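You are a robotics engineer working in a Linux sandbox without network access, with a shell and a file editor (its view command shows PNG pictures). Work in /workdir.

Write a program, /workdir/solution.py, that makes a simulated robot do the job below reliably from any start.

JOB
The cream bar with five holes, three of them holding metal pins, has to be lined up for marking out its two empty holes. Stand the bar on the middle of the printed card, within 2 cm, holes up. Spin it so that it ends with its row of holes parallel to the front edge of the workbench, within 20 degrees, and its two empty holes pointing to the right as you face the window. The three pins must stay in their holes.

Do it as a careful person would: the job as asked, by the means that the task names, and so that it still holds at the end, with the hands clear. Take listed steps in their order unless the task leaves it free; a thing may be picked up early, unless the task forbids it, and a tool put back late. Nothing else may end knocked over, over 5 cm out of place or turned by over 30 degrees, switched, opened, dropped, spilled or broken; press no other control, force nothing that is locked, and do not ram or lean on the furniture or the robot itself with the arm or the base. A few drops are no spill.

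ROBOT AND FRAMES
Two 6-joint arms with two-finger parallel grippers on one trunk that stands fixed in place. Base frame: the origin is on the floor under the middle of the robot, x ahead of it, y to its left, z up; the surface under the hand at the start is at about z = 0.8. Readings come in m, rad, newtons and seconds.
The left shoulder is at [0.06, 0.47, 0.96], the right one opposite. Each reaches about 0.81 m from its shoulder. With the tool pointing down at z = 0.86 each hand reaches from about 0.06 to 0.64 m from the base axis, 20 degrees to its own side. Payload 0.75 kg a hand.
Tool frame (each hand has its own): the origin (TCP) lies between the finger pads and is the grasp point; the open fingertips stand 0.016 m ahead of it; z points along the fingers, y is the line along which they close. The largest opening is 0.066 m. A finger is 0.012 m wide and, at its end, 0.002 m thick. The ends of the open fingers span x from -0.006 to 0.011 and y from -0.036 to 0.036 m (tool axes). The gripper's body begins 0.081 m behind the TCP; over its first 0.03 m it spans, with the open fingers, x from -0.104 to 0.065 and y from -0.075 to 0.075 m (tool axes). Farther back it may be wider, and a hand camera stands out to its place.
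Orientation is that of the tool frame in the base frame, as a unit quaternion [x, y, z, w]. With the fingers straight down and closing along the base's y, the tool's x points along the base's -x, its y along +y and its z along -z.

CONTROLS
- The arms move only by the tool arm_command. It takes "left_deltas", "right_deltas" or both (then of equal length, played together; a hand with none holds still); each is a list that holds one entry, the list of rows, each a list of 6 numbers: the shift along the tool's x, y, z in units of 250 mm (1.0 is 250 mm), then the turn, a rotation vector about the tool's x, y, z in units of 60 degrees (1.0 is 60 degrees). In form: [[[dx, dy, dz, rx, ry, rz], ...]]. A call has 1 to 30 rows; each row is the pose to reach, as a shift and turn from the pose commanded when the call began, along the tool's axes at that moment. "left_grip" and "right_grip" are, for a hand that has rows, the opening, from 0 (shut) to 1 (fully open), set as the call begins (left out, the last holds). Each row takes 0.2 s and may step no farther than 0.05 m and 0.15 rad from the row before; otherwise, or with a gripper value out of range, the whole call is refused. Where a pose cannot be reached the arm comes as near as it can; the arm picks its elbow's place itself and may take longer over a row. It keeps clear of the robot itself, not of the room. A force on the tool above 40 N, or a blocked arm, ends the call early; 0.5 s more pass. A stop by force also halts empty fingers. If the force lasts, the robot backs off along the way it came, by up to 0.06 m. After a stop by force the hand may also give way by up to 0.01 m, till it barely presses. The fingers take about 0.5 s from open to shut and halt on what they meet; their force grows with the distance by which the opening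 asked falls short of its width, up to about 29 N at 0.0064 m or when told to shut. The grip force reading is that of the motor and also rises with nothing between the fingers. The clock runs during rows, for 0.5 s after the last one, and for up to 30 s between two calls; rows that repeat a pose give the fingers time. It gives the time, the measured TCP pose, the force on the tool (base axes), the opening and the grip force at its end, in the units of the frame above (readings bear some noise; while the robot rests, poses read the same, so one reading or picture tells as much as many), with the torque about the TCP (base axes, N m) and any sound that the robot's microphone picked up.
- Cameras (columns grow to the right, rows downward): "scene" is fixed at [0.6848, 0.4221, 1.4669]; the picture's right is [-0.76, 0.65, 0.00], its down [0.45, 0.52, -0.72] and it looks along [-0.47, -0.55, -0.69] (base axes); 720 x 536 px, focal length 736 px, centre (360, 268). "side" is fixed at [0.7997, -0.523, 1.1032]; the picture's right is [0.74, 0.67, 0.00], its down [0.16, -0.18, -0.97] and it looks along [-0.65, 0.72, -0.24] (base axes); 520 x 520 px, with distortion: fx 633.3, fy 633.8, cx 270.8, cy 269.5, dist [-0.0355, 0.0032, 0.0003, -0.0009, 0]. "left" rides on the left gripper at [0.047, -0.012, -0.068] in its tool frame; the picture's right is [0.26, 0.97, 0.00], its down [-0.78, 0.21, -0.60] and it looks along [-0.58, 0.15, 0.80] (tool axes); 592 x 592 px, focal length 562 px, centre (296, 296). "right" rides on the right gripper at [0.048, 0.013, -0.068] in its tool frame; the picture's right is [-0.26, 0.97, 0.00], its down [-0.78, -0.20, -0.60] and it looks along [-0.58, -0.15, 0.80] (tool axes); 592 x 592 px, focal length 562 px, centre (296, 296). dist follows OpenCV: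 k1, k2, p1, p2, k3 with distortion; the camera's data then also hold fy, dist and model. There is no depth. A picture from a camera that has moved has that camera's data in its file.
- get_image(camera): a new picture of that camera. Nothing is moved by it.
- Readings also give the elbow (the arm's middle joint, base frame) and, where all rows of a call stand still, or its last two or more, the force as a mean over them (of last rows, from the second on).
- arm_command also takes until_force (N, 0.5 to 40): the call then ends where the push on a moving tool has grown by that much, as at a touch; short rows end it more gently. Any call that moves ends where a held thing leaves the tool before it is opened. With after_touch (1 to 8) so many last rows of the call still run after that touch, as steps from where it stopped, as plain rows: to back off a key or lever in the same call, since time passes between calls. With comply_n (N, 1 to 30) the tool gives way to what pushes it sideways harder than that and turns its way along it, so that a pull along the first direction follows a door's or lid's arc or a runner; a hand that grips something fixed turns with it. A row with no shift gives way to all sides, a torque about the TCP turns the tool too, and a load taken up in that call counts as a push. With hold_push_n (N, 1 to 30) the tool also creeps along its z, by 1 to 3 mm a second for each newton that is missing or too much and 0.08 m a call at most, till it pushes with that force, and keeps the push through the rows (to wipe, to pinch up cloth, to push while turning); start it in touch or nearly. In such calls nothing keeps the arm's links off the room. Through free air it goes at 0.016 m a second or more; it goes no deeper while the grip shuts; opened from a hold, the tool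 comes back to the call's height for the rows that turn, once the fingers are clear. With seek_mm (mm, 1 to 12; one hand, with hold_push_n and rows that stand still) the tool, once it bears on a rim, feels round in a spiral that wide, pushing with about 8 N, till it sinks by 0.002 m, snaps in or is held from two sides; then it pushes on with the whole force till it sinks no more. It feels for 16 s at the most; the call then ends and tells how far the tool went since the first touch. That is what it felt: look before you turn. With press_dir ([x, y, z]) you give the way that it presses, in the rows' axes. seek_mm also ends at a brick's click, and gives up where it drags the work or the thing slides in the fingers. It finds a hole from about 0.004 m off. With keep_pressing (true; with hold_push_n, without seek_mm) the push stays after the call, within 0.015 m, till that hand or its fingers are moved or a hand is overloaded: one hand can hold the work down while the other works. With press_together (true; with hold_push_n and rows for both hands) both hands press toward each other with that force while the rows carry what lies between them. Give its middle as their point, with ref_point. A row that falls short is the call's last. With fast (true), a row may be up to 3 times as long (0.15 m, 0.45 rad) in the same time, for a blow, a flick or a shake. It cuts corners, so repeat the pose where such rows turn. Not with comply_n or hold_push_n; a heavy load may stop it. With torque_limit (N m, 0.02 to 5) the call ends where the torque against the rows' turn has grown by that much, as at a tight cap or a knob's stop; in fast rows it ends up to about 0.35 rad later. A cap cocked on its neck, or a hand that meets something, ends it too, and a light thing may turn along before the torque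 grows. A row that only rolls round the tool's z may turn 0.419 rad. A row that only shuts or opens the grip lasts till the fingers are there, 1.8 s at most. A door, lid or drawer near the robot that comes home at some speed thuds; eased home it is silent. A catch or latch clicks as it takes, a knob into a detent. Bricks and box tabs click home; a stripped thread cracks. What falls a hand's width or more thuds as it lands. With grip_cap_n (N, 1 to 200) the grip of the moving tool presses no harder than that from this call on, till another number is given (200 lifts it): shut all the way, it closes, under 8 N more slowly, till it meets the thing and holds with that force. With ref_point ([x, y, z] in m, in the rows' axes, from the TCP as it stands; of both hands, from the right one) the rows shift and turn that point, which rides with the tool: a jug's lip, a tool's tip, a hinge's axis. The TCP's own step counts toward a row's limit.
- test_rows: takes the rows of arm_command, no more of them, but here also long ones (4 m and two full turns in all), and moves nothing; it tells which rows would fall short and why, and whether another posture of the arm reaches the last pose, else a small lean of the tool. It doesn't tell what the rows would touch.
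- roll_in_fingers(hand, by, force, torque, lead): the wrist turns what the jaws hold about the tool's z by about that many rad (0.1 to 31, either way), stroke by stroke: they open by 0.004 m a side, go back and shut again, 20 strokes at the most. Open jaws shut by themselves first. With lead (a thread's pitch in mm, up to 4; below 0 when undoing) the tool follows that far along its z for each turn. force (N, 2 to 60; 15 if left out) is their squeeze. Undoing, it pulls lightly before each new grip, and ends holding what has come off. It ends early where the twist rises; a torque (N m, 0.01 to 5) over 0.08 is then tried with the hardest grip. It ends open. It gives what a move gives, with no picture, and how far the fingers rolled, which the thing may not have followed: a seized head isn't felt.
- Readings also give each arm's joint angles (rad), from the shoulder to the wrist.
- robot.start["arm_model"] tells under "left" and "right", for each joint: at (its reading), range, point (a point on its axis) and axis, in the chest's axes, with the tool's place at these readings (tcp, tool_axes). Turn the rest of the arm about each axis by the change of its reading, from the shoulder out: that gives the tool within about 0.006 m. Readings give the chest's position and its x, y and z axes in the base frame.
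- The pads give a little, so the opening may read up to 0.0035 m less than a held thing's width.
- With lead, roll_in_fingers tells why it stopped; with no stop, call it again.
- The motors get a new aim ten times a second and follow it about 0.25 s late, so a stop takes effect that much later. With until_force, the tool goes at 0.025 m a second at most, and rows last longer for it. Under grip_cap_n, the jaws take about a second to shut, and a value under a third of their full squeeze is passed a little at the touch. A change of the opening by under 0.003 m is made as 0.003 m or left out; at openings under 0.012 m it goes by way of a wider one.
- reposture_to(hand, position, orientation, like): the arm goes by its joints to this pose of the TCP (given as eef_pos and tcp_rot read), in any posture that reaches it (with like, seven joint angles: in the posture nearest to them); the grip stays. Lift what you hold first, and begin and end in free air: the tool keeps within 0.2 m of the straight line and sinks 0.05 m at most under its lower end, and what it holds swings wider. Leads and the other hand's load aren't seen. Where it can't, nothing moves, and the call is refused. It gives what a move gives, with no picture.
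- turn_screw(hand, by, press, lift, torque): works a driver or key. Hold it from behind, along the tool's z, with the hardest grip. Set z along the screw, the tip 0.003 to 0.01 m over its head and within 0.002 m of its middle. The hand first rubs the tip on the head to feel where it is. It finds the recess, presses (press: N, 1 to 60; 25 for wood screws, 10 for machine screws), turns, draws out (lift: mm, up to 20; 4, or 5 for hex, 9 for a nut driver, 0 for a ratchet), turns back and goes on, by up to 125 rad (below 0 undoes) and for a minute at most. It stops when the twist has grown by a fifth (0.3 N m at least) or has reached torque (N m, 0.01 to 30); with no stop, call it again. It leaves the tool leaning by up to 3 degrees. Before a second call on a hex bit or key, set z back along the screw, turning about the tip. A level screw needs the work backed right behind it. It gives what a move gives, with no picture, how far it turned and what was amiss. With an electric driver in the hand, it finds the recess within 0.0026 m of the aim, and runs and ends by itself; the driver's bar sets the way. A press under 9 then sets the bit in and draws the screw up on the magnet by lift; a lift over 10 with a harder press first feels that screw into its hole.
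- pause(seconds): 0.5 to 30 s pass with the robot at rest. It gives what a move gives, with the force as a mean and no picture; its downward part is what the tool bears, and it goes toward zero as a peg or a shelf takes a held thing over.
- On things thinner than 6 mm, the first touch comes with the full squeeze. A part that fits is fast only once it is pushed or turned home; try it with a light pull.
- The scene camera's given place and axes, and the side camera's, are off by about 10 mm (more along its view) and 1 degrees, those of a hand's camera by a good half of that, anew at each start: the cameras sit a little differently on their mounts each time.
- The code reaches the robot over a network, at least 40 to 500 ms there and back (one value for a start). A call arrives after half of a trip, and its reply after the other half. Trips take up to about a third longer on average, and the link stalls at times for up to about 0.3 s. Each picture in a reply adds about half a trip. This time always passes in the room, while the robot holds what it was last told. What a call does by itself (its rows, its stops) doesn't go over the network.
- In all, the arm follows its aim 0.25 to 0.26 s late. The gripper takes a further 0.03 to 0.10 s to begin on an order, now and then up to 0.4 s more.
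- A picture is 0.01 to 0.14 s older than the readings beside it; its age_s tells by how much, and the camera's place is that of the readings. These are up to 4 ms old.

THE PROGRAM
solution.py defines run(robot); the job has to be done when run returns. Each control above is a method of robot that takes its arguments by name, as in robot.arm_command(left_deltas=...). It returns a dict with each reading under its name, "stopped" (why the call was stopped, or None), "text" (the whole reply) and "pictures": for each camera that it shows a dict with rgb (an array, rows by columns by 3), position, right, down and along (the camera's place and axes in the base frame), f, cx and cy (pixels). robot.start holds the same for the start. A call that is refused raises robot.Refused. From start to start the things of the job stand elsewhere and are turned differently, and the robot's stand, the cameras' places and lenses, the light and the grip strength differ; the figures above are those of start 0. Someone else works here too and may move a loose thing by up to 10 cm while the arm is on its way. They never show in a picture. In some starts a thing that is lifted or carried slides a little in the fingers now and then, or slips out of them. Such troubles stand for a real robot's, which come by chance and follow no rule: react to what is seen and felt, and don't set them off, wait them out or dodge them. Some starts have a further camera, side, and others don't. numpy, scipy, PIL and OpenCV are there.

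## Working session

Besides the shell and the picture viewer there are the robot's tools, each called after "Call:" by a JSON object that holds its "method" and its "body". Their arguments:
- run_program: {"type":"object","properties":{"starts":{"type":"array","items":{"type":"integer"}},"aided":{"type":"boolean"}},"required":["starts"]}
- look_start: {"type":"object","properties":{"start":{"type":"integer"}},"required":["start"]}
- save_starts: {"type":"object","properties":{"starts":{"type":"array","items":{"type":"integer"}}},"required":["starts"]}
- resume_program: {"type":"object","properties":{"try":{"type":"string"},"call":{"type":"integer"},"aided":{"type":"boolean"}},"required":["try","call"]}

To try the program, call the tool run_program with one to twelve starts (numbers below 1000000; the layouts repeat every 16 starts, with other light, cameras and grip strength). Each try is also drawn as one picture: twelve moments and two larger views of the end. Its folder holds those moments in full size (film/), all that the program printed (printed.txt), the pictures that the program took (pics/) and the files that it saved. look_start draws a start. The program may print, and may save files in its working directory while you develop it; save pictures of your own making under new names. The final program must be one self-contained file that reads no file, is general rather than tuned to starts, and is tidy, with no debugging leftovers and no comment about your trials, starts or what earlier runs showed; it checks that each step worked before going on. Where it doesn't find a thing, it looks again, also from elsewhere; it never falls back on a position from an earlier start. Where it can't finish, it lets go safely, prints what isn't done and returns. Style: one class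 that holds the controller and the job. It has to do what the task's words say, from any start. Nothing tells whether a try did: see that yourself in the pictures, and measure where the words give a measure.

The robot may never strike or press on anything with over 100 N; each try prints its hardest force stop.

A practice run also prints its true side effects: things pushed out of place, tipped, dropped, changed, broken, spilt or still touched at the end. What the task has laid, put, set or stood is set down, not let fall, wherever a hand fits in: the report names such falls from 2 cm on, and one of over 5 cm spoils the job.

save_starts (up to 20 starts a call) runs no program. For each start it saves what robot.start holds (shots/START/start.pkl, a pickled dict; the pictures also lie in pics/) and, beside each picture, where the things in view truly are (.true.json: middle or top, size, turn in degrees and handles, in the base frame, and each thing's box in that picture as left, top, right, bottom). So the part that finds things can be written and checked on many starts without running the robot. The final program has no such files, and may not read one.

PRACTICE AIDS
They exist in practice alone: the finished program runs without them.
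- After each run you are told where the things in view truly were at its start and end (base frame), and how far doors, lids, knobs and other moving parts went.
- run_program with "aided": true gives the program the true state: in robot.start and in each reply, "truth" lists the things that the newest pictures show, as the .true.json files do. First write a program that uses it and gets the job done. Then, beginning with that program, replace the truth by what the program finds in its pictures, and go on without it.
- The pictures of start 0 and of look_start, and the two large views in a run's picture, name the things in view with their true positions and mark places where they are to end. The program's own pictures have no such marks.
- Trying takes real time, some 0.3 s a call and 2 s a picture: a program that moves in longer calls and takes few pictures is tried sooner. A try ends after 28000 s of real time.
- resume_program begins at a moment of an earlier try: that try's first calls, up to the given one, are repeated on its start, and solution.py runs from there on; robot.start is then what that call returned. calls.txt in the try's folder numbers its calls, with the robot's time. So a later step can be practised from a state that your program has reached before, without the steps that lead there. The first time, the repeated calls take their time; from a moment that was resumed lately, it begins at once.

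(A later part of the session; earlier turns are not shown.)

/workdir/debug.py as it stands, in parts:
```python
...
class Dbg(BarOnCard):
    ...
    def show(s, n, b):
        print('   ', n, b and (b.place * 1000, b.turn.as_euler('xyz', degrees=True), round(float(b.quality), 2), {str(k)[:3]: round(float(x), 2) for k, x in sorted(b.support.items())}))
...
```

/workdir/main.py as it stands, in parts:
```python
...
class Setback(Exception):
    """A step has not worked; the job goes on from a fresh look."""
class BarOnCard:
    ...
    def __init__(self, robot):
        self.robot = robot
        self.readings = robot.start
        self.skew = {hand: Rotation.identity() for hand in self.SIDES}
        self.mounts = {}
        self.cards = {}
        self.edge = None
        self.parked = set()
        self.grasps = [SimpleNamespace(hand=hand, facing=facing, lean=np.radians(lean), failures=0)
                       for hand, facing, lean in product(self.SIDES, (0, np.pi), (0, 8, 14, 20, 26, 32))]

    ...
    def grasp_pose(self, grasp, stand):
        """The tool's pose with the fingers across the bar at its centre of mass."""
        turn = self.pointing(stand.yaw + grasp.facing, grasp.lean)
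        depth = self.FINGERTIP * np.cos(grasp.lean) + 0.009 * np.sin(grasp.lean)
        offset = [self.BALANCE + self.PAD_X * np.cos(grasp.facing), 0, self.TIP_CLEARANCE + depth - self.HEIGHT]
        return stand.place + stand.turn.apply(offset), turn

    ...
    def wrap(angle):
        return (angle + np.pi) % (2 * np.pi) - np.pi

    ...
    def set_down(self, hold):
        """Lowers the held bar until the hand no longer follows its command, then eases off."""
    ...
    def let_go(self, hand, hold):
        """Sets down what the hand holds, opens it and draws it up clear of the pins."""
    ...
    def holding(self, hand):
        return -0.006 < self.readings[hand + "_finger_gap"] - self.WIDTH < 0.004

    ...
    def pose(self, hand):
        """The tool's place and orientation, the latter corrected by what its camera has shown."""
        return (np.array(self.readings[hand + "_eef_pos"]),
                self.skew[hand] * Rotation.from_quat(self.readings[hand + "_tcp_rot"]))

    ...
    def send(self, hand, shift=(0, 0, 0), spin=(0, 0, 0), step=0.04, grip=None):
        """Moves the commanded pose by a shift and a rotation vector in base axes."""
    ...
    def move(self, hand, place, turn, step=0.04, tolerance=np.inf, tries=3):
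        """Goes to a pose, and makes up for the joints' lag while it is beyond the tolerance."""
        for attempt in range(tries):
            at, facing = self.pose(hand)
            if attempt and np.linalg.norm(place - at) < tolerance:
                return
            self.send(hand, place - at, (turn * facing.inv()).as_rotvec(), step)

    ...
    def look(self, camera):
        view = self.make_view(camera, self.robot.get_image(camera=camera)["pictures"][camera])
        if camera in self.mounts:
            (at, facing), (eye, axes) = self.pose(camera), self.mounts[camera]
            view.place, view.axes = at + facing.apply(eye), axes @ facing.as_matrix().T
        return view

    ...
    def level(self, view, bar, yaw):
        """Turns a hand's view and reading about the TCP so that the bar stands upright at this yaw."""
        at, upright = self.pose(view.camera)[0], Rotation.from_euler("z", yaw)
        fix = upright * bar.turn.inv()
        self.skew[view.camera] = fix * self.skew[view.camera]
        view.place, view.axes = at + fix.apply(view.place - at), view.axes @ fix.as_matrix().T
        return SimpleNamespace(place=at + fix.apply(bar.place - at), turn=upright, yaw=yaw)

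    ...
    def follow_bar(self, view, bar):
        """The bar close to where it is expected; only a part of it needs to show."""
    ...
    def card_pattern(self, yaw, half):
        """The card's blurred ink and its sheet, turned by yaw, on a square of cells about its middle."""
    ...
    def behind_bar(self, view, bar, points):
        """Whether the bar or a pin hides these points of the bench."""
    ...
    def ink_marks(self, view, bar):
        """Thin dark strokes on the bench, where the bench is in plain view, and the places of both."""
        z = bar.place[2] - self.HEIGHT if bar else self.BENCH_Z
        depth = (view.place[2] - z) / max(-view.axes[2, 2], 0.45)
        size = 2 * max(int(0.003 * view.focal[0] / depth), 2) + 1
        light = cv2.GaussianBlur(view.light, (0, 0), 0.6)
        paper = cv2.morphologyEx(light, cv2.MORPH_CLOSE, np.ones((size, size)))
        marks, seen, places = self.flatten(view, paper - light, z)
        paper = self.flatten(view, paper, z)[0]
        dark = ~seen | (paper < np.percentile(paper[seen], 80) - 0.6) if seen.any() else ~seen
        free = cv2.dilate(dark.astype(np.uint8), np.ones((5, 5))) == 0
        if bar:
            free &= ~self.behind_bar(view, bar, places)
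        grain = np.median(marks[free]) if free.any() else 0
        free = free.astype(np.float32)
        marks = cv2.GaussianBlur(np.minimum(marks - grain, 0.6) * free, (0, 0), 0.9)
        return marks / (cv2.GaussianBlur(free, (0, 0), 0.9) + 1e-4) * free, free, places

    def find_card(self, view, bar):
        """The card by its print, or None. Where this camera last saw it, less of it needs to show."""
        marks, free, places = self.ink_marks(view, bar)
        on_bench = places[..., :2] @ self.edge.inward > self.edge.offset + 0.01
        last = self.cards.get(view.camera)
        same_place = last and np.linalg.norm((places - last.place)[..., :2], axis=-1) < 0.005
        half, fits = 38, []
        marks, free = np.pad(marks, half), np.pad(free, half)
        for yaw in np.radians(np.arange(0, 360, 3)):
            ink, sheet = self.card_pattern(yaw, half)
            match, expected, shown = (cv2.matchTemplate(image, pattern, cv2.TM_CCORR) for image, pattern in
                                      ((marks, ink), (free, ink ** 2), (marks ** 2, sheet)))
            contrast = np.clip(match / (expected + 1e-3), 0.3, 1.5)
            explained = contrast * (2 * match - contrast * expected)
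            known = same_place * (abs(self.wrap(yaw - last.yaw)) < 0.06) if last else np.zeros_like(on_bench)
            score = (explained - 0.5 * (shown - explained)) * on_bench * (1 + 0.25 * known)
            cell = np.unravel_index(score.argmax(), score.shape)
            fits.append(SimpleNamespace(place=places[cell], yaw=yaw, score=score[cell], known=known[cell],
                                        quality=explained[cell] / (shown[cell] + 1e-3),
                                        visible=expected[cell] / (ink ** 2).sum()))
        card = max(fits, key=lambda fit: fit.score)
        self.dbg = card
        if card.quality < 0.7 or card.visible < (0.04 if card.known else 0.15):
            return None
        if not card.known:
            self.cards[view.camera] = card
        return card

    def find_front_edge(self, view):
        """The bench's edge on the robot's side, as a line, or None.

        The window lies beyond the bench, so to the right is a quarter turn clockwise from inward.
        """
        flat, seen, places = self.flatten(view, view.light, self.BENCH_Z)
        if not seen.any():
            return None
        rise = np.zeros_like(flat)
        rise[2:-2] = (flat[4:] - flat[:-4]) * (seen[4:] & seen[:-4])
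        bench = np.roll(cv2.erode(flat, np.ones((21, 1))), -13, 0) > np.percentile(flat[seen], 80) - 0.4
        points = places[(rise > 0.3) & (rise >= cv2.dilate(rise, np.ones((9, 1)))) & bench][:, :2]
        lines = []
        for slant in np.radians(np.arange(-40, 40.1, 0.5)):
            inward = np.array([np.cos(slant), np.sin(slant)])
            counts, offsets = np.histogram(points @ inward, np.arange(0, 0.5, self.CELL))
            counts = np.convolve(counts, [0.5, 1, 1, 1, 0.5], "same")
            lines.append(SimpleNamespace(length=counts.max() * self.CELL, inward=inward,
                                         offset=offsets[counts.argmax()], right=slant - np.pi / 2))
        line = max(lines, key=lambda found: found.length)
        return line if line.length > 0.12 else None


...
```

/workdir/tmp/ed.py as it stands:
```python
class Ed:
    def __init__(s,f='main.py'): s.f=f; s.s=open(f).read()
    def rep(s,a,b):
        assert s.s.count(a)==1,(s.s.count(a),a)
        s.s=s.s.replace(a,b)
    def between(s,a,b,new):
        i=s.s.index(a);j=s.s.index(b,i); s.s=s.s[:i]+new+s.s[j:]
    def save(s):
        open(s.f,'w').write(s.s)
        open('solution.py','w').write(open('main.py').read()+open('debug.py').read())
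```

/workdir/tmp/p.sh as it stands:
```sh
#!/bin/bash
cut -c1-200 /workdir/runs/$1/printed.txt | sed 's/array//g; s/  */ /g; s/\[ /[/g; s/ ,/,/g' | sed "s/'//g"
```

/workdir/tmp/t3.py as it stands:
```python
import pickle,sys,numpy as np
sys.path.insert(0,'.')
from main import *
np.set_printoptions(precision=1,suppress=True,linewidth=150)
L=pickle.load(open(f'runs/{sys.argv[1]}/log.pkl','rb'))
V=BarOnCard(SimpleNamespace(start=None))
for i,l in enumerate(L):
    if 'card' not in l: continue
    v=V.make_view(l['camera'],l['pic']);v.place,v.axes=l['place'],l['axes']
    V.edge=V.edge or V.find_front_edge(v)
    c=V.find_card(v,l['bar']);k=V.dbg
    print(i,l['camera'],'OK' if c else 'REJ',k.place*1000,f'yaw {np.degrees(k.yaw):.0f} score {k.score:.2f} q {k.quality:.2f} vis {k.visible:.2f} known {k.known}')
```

View /workdir/tmp/a.png

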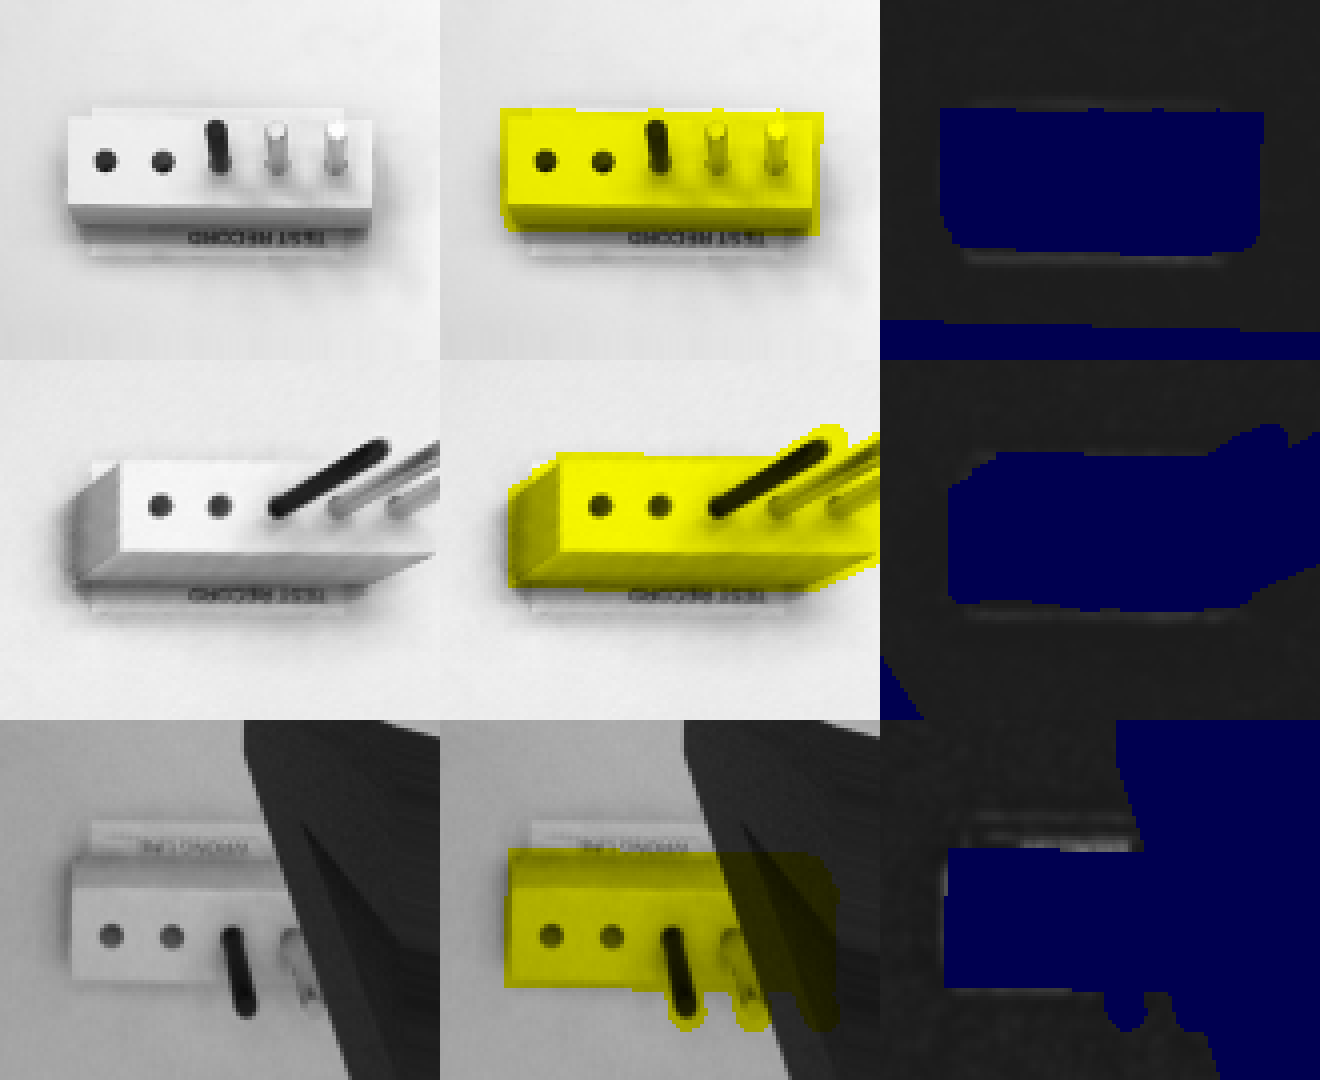

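```bash
cd /workdir; python - <<'E'
import sys;sys.path.insert(0,'tmp')
from ed import Ed
e=Ed()
e.between('''        dark = ~seen | (paper <''','''        grain = np.median''','''        hidden = self.behind_bar(view, bar, places) if bar else np.zeros_like(seen)
        shade = cv2.dilate(hidden.astype(np.uint8), np.ones((17, 17)))
        dark = paper < np.percentile(paper[seen] if seen.any() else 0, 80) - 0.6 - 0.6 * shade
        free = ~hidden & (cv2.dilate((dark & ~hidden | ~seen).astype(np.uint8), np.ones((5, 5))) == 0)
''')
e.between('''    def find_card(self, view, bar):''','''    def find_front_edge(''','''    def find_card(self, view, bar):
        """The card by its print, or None. Near where it was last seen, less of it needs to show."""
        marks, free, places = self.ink_marks(view, bar)
        on_bench = places[..., :2] @ self.edge.inward > self.edge.offset + 0.01
        half, fits = 38, []
        marks, free = np.pad(marks, half), np.pad(free, half)
        for yaw in np.radians(np.arange(0, 360, 3)):
            ink, sheet = self.card_pattern(yaw, half)
            match, expected, shown = (cv2.matchTemplate(image, pattern, cv2.TM_CCORR) for image, pattern in
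                                      ((marks, ink), (free, ink ** 2), (marks ** 2, sheet)))
            contrast = np.clip(match / (expected + 1e-3), 0.3, 1.5)
            explained = contrast * (2 * match - contrast * expected)
            known = np.zeros_like(on_bench)
            if self.card and abs(self.wrap(yaw - self.card.yaw)) < 0.12:
                known = np.linalg.norm((places - self.card.place)[..., :2], axis=-1) < 0.04
            score = (explained - 0.5 * (shown - explained)) * on_bench * (1 + 0.25 * known)
            cell = np.unravel_index(score.argmax(), score.shape)
            fits.append(SimpleNamespace(place=places[cell], yaw=yaw, score=score[cell], known=known[cell],
                                        quality=explained[cell] / (shown[cell] + 1e-3),
                                        visible=expected[cell] / (ink ** 2).sum()))
        card = max(fits, key=lambda fit: fit.score)
        self.dbg = card
        least_quality, least_visible = (0.7, 0.04) if card.known else (0.78, 0.15)
        if card.quality < least_quality or card.visible < least_visible:
            return None
        if not card.known:
            self.card = card
        return card

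''')
e.rep('self.cards = {}\n        self.edge = None','self.card = self.edge = None')
e.save()
E
python tmp/t3.py 012_start3 & python tmp/t3.py 012_start5 > tmp/o1; python tmp/t3.py 010_start0 >> tmp/o1; wait; cat tmp/o1;  tmp/p.sh 012_start5 | sed -n '/look 10 scene/,/look 25 scene/p' | sed 's/ card \[.*//' | grep -v innovation | cut -c1-130
```

```text
0 scene OK [486.   -8.  799.6] yaw 270 score 8.46 q 0.89 vis 1.00 known False
4 scene OK [486.   -8.  799.6] yaw 270 score 10.56 q 0.89 vis 1.00 known True
8 scene OK [486.   -8.  799.6] yaw 270 score 10.58 q 0.89 vis 1.00 known True
17 scene OK [486.   -8.  799.5] yaw 270 score 10.88 q 0.90 vis 1.00 known True
26 scene OK [486.   -8.  799.5] yaw 270 score 10.89 q 0.90 vis 1.00 known True
34 scene OK [486.   -8.  799.5] yaw 270 score 6.63 q 0.94 vis 0.30 known True
35 side OK [464.  -22.  799.6] yaw 270 score 1.42 q 0.89 vis 0.23 known True
36 right OK [466.  -14.  792.6] yaw 270 score 0.76 q 0.96 vis 0.07 known True
37 left OK [464.  -12.  792.3] yaw 267 score 6.47 q 0.94 vis 0.09 known True
38 right REJ [ 716. -492.  792.] yaw 222 score 0.89 q 0.87 vis 0.02 known False
39 left REJ [410. -54. 800.] yaw 102 score 0.82 q 0.56 vis 0.07 known False
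40 right REJ [466.  26. 800.] yaw 90 score 1.03 q 0.58 vis 0.37 known False
41 left REJ [402. -46. 800.] yaw 267 score 1.82 q 0.64 vis 0.27 known False
42 right REJ [ 706. -500.  800.] yaw 345 score 2.19 q 0.82 vis 0.08 known False
43 left REJ [690.  34. 800.] yaw 111 score 0.00 q 0.11 vis 0.00 known False
0 scene OK [ 320.  -188.   800.3] yaw 12 score 32.93 q 0.89 vis 1.00 known False
10 scene OK [ 320.  -188.   800.4] yaw 12 score 40.69 q 0.89 vis 1.00 known True
20 scene OK [ 316.  -188.   800.5] yaw 15 score 12.42 q 0.85 vis 0.35 known True
25 scene OK [ 316.  -188.   800.4] yaw 15 score 13.30 q 0.85 vis 0.36 known True
31 scene OK [ 318.  -190.   800.4] yaw 12 score 11.18 q 0.89 vis 0.29 known True
0 scene OK [450.  -78.  799.4] yaw 0 score 40.46 q 0.92 vis 1.00 known False
6 scene OK [450.  -78.  799.5] yaw 0 score 49.08 q 0.91 vis 1.00 known True
12 scene OK [450.  -78.  799.6] yaw 0 score 19.75 q 0.91 vis 0.32 known True
18 scene OK [450. -78. 800.] yaw 0 score 46.52 q 0.89 vis 1.00 known True
19 side OK [458. -86. 800.] yaw 0 score 10.95 q 0.92 vis 1.00 known True
20 right OK [470. -86. 800.] yaw 357 score 46.24 q 0.93 vis 1.00 known True
21 left REJ [240. -24. 800.] yaw 96 score 0.00 q 0.29 vis 0.00 known False
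22 right OK [478. -84. 800.] yaw 357 score 37.85 q 0.92 vis 1.00 known True
23 left REJ [516. -52. 800.] yaw 342 score 0.00 q 0.11 vis 0.00 known False
24 right OK [464. -86. 800.] yaw 357 score 57.93 q 0.93 vis 1.00 known True
25 left REJ [468. -74. 800.] yaw 0 score 0.00 q 0.23 vis 0.00 known True
26 right REJ [474. -86. 800.] yaw 357 score 0.12 q 0.97 vis 0.00 known True
27 left REJ [704.  54. 800.] yaw 348 score 0.00 q 0.05 vis 0.00 known False
 look 10 scene bar [0.329, -0.017, 0.811] y-91.0 t0
 find (([319.1, -30.4, 822.4]), ([-0.1, -0.1, -89.6]), 1.0, {bla: 1.0, bra: 1.0, inn: 1.0, out: 1.0, rim: 0.98})
 card OK [320. -188. 800.4] yaw 12 score 40.69 q 0.89 vis 1.00 known True
PLAN right 3.1 0 [320. -188. 822.] -89
 mount [51.4 18.4 -72.1]
 45.5 look_down_on r d[6.5 349.4 -109.4] -> [305.9 -104.6 917.7] gap 65.9 Fz -2.9 bar [0.329, -0.017, 0.811] y-91.0 t0
 look 11 right bar [0.329, -0.017, 0.811] y-91.0 t0
 find (([332.6, -23.2, 816.6]), ([0.4, -1.9, -89.8]), 1.0, {bla: 1.0, bra: 1.0, inn: 1.0, out: 1.0, rim: 0.98})
 48.0 pick r d[25.6 97.8 -65. ] -> [331.3 -6.2 853.5] gap 65.9 Fz -1.9 bar [0.329, -0.017, 0.811] y-91.0 t0
 look 12 right bar [0.329, -0.017, 0.811] y-91.0 t0
 follow (([332.4, -20., 820.1]), ([0.3, 0.1, -89.7]), 0.99, {bla: 1.0, bra: 1.0, inn: 1.0, rim: 0.97})
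 49.5 pick r d[0.9 -0.8 -33.9] -> [334.3 -2.6 824.6] gap 65.9 Fz 5.4 bar [0.329, -0.017, 0.811] y-91.0 t0
 50.3 pick r d[-2.1 -4.4 -5. ] -> [331.7 -6.9 817.1] gap 65.9 Fz 4.1 bar [0.329, -0.017, 0.811] y-91.0 t0
 look 13 right bar [0.329, -0.017, 0.811] y-91.0 t0
 follow (([332., -19.5, 821.1]), ([-0.1, -0.5, -89.6]), 1.0, {bla: 1.0, bra: 1.0, inn: 1.0, rim: 1.0})
 51.2 pick r d[0.2 0.3 3.4] -> [331.4 -7.4 816.6] gap 65.9 Fz 2.1 bar [0.329, -0.017, 0.811] y-91.0 t0
 52.0 pick r d[0.5 0.8 3.9] -> [330.1 -9.9 818.5] gap 65.9 Fz -0.2 bar [0.329, -0.017, 0.811] y-91.0 t0
 look 14 right bar [0.329, -0.017, 0.811] y-91.0 t0
 follow (([331.9, -20., 821.1]), ([-0.1, -0.2, -89.5]), 0.97, {bla: 1.0, bra: 1.0, inn: 1.0, rim: 0.88})
 53.6 pick r d[0 0 0] -> [330.9 -9.7 819.9] gap 43.7 Fz -0.2 bar [0.327, -0.017, 0.811] y-91.0 t0
 54.8 lift r d[0. 0. 18.] -> [329.3 -12.8 823.1] gap 43.7 Fz -6.2 bar [0.326, -0.02, 0.815] y-91.0 t1
 55.9 lift r d[0. 0. 14.8] -> [328.3 -14.7 828. ] gap 43.7 Fz -10.6 bar [0.324, -0.022, 0.82] y-91.0 t3
 56.9 lift r d[0. 0. 9.9] -> [327.8 -15.9 835.8] gap 43.7 Fz -12.2 bar [0.324, -0.023, 0.827] y-91.0 t3
 57.7 lift r d[-0. -0. -8.] -> [328.9 -13.4 836.1] gap 43.7 Fz -6.1 bar [0.325, -0.021, 0.828] y-91.0 t2
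 look 15 right bar [0.325, -0.021, 0.828] y-91.0 t2
 follow (([328.9, -24., 837.5]), ([-1.2, -2.2, -90.1]), 0.96, {bla: 1.0, bra: 1.0, inn: 1.0, rim: 0.86})
 58.8 carry r d[0.9 -38.4 -1.1] -> [330.2 -49.2 833.5] gap 43.5 Fz -6.7 bar [0.327, -0.056, 0.821] y-91.0 t0
 look 16 right bar [0.327, -0.057, 0.821] y-91.0 t0
 follow (([330.2, -59.8, 831. ]), ([-0.4, 0.3, -89.6]), 0.96, {bla: 1.0, bra: 1.0, inn: 1.0, rim: 0.85})
 60.1 carry r d[0.6 -41. 4.9] -> [331. -89.5 839.1] gap 43.5 Fz -6.8 bar [0.328, -0.096, 0.827] y-91.0 t0
 look 17 right bar [0.328, -0.097, 0.827] y-91.0 t0
 follow (([330.9, -100., 836.5]), ([-0.5, 0.7, -89.5]), 0.97, {bla: 1.0, bra: 1.0, inn: 1.0, rim: 0.88})
 61.2 carry r d[0.7 -39.2 -0.6] -> [330.4 -126.7 840.7] gap 43.5 Fz -7.3 bar [0.327, -0.134, 0.828] y-91.0 t0
 look 18 right bar [0.327, -0.134, 0.828] y-91.0 t0
 follow (([330.4, -137.2, 838.2]), ([-0.2, 0.3, -89.6]), 0.97, {bla: 1.0, bra: 1.0, inn: 1.0, rim: 0.88})
 62.5 carry r d[2.3 -40.4 -2.2] -> [332.7 -167.4 839.4] gap 43.5 Fz -7.2 bar [0.33, -0.175, 0.827] y-91.0 t0
 look 19 right bar [0.33, -0.175, 0.827] y-91.0 t1
 follow (([332.8, -177.9, 836.8]), ([-0.4, 0.3, -89.1]), 0.96, {bla: 1.0, bra: 1.0, inn: 1.0, rim: 0.84})
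 63.8 set_down r d[-0. -0. -20.] -> [336.2 -165.1 835.4] gap 43.5 Fz 2.8 bar [0.334, -0.172, 0.823] y-91.0 t2
 64.7 set_down r d[-0. -0. -7.] -> [336.5 -164.5 828.6] gap 43.5 Fz 4.2 bar [0.335, -0.172, 0.814] y-90.0 t2
 65.7 set_down r d[-0. -0. -7.] -> [336.8 -164.3 826.5] gap 43.5 Fz 16.4 bar [0.335, -0.171, 0.812] y-91.0 t2
 66.6 set_down r d[-0. -0. -7.] -> [338.6 -162.6 825.9] gap 43.7 Fz 24.5 bar [0.337, -0.17, 0.812] y-90.0 t1
 67.6 set_down r d[-0. -0. -7.] -> [339.7 -161.3 824.7] gap 43.7 Fz 29.0 bar [0.338, -0.169, 0.811] y-90.0 t0
 68.5 set_down r d[0. 0. 18.] -> [337.1 -164.5 825. ] gap 43.7 Fz 1.9 bar [0.335, -0.172, 0.811] y-90.0 t0
 70.3 let_go r d[0 0 0] -> [337. -164.6 825. ] gap 65.5 Fz -0.6 bar [0.335, -0.172, 0.811] y-90.0 t0
 72.1 let_go r d[0. 0. 85.] -> [334.1 -169.6 894.5] gap 65.5 Fz -9.7 bar [0.335, -0.172, 0.811] y-90.0 t0
 73.3 let_go r d[0. 0. 95.5] -> [335. -168.6 989.5] gap 65.5 Fz -8.4 bar [0.335, -0.172, 0.811] y-90.0 t0
 76.6 park r d[-35. -281.4 40.5] -> [302.1 -449.2 1032.9] gap 65.5 Fz 2.7 bar [0.335, -0.172, 0.811] y-90.0 t0
 look 20 scene bar [0.335, -0.172, 0.811] y-90.0 t0
 find (([329.2, -190.1, 822.5]), ([-0.1, -0.5, -88.6]), 0.97, {bla: 1.0, bra: 1.0, inn: 1.0, out: 1.0, rim: 0.84})
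 card OK [316. -188. 800.5] yaw 15 score 11.84 q 0.87 vis 0.33 known True
PLAN right 3.1 0 [316. -188. 822.] -89
 83.2 look_down_on r d[15.1 188.9 -114.2] -> [314.2 -266. 920. ] gap 65.5 Fz 0.0 bar [0.335, -0.172, 0.811] y-90.0 t0
 look 21 right bar [0.335, -0.172, 0.811] y-90.0 t0
 find (([336.4, -178.5, 816.2]), ([-0.9, -2.1, -88.7]), 1.0, {bla: 1.0, bra: 1.0, inn: 1.0, out: 1.0, rim: 0.98})
 85.7 pick r d[23.3 104.2 -66.6] -> [338.8 -160. 854.7] gap 65.5 Fz -0.7 bar [0.335, -0.172, 0.811] y-90.0 t0
 look 22 right bar [0.335, -0.172, 0.811] y-90.0 t0
 follow (([338.5, -175.5, 820.7]), ([0.3, 0.1, -88.7]), 0.99, {bla: 1.0, bra: 1.0, rim: 0.97})
 87.3 pick r d[-0.8 -2.6 -34.5] -> [341.9 -158.6 824. ] gap 65.5 Fz 6.2 bar [0.335, -0.172, 0.811] y-90.0 t0
 88.0 pick r d[-3.9 -4. -3.8] -> [337.9 -162.8 818.7] gap 65.5 Fz 5.6 bar [0.335, -0.172, 0.811] y-90.0 t0
 look 23 right bar [0.335, -0.172, 0.811] y-90.0 t0
 follow (([337.3, -175.3, 821.4]), ([-0., -0.3, -88.2]), 0.95, {bla: 1.0, bra: 0.88, inn: 1.0, rim: 0.92})
 89.7 pick r d[0 0 0] -> [337.4 -163. 817.9] gap 43.7 Fz 8.1 bar [0.335, -0.172, 0.811] y-90.0 t0
 90.8 lift r d[0. 0. 18.] -> [332.7 -168.4 819.4] gap 43.7 Fz -9.9 bar [0.33, -0.178, 0.813] y-90.0 t2
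 92.5 lift r d[0. 0. 16.5] -> [331.3 -170. 834.3] gap 43.5 Fz -3.3 bar [0.328, -0.18, 0.812] y-90.0 t0
 93.3 lift r d[-0. -0. -8.] -> [333.2 -167.5 834.4] gap 43.5 Fz 0.2 bar [0.33, -0.178, 0.812] y-90.0 t1
 look 24 right bar [0.33, -0.178, 0.812] y-90.0 t1
 follow (([332.9, -181.1, 822.3]), ([0., -0.2, -89. ]), 0.96, {bla: 1.0, bra: 1.0, inn: 1.0, rim: 0.85})
Trying again, because the bar slid too far down the fingers.
 94.7 set_down r d[-0. -0. -20.] -> [338. -162.3 832.9] gap 43.5 Fz 18.8 bar [0.336, -0.172, 0.811] y-90.0 t0
 95.6 set_down r d[-0. -0. -7.] -> [339.7 -160.4 832.7] gap 43.5 Fz 27.1 bar [0.337, -0.17, 0.811] y-90.0 t0
 96.6 set_down r d[-0. -0. -7.] -> [341.2 -158.6 831.6] gap 43.7 Fz 32.4 bar [0.339, -0.169, 0.811] y-90.0 t0
 97.5 set_down r d[0. 0. 18.] -> [339. -161.2 831.6] gap 43.5 Fz 5.1 bar [0.337, -0.171, 0.811] y-90.0 t0
 98.5 let_go r d[0 0 0] -> [338. -163. 828.6] gap 65.9 Fz 2.5 bar [0.336, -0.172, 0.811] y-90.0 t0
 100.3 let_go r d[0. 0. 81.4] -> [334.2 -167.7 892.6] gap 65.9 Fz -8.5 bar [0.336, -0.172, 0.811] y-90.0 t0
 101.4 let_go r d[0. 0. 97.4] -> [335.7 -167.4 989.5] gap 65.9 Fz -9.2 bar [0.336, -0.172, 0.811] y-90.0 t0
 104.8 park r d[-35.7 -282.6 40.5] -> [301.9 -450.5 1033.6] gap 65.9 Fz 5.0 bar [0.336, -0.172, 0.811] y-90.0 t0
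 look 25 scene bar [0.336, -0.172, 0.811] y-90.0 t0
```

```bash
cd /workdir; python - <<'E'
import sys;sys.path.insert(0,'tmp')
from ed import Ed
e=Ed()
e.rep('''                       for hand, facing, lean in product(self.SIDES, (0, np.pi), (0, 8, 14, 20, 26, 32))]
''','''                       for hand in self.SIDES for facing, leans in self.LEANS.items() for lean in leans]
''')
e.rep('''    TIP_CLEARANCE, CARRY_HEIGHT = 0.005, 0.015
''','''    # Leans (degrees) by the way the hand faces on the bar. Facing the holes, its camera is over the pins.
    LEANS = {0: (0, 8, 14), np.pi: (0, 8, 14, 20, 26, 32)}
    TIP_CLEARANCE, CARRY_HEIGHT = 0.006, 0.015
''')
e.rep('share = 0.5 if carries_left > 2 else 0.8','share = 0.6 if carries_left > 2 else 0.8')
e.between('''        for height, step, allowed in''','''        self.send(hand, grip=0)''','''        for height, step, low, high in ((0.034, 0.02, [-0.006, -0.003, -0.008], [0.006, 0.003, 0.008]),
                                        (0, 0.01, [-0.008, -0.005, -0.005], [0.008, 0.005, 0.002])):
            for _ in range(7):
                place, turn = self.grasp_pose(grasp, bar)
                self.move(hand, place + height * self.UP, turn, step)
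                view = self.look(hand)
                bar = self.level(view, self.follow_bar(view, bar), surveyed.yaw)
                place, turn = self.grasp_pose(grasp, bar)
                at, facing = self.pose(hand)
                error = bar.turn.inv().apply(at - place - height * self.UP)
                if (low < error).all() and (error < high).all() and (turn * facing.inv()).magnitude() < 0.06:
                    break
            else:
                raise Setback("the fingers did not line up with the bar")

''')
e.rep('tolerance=np.inf, tries=3)','tolerance=np.inf)')
e.rep('for attempt in range(tries):','for attempt in range(3):')
e.between('    def set_down(self, hold):','    def let_go(','''    def set_down(self, hold):
        """Lowers the held bar until the hand no longer follows its command, then eases off."""
        hand, stalled = hold.grasp.hand, 0.0
        start = self.pose(hand)[0]
        self.send(hand, -np.clip(start[2] - hold.floor, 0.005, 0.02) * self.UP, step=0.007)
        for _ in range(16):
            if not self.holding(hand):
                return
            before = self.pose(hand)[0]
            hovering = before[2] > hold.floor + 0.004 and not stalled
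            self.send(hand, (start - before) * [1, 1, 0] * hovering - 0.007 * self.UP, step=0.007)
            height = self.pose(hand)[0][2]
            stalled = stalled + 0.007 if before[2] - height < 0.002 else 0.0
            if stalled > (0 if height < hold.floor + 0.006 else 0.02):
                break
        self.send(hand, (stalled + 0.004) * self.UP, step=0.01)

''')
e.save()
E
python -c "import main"
```

```text
(no output)
```

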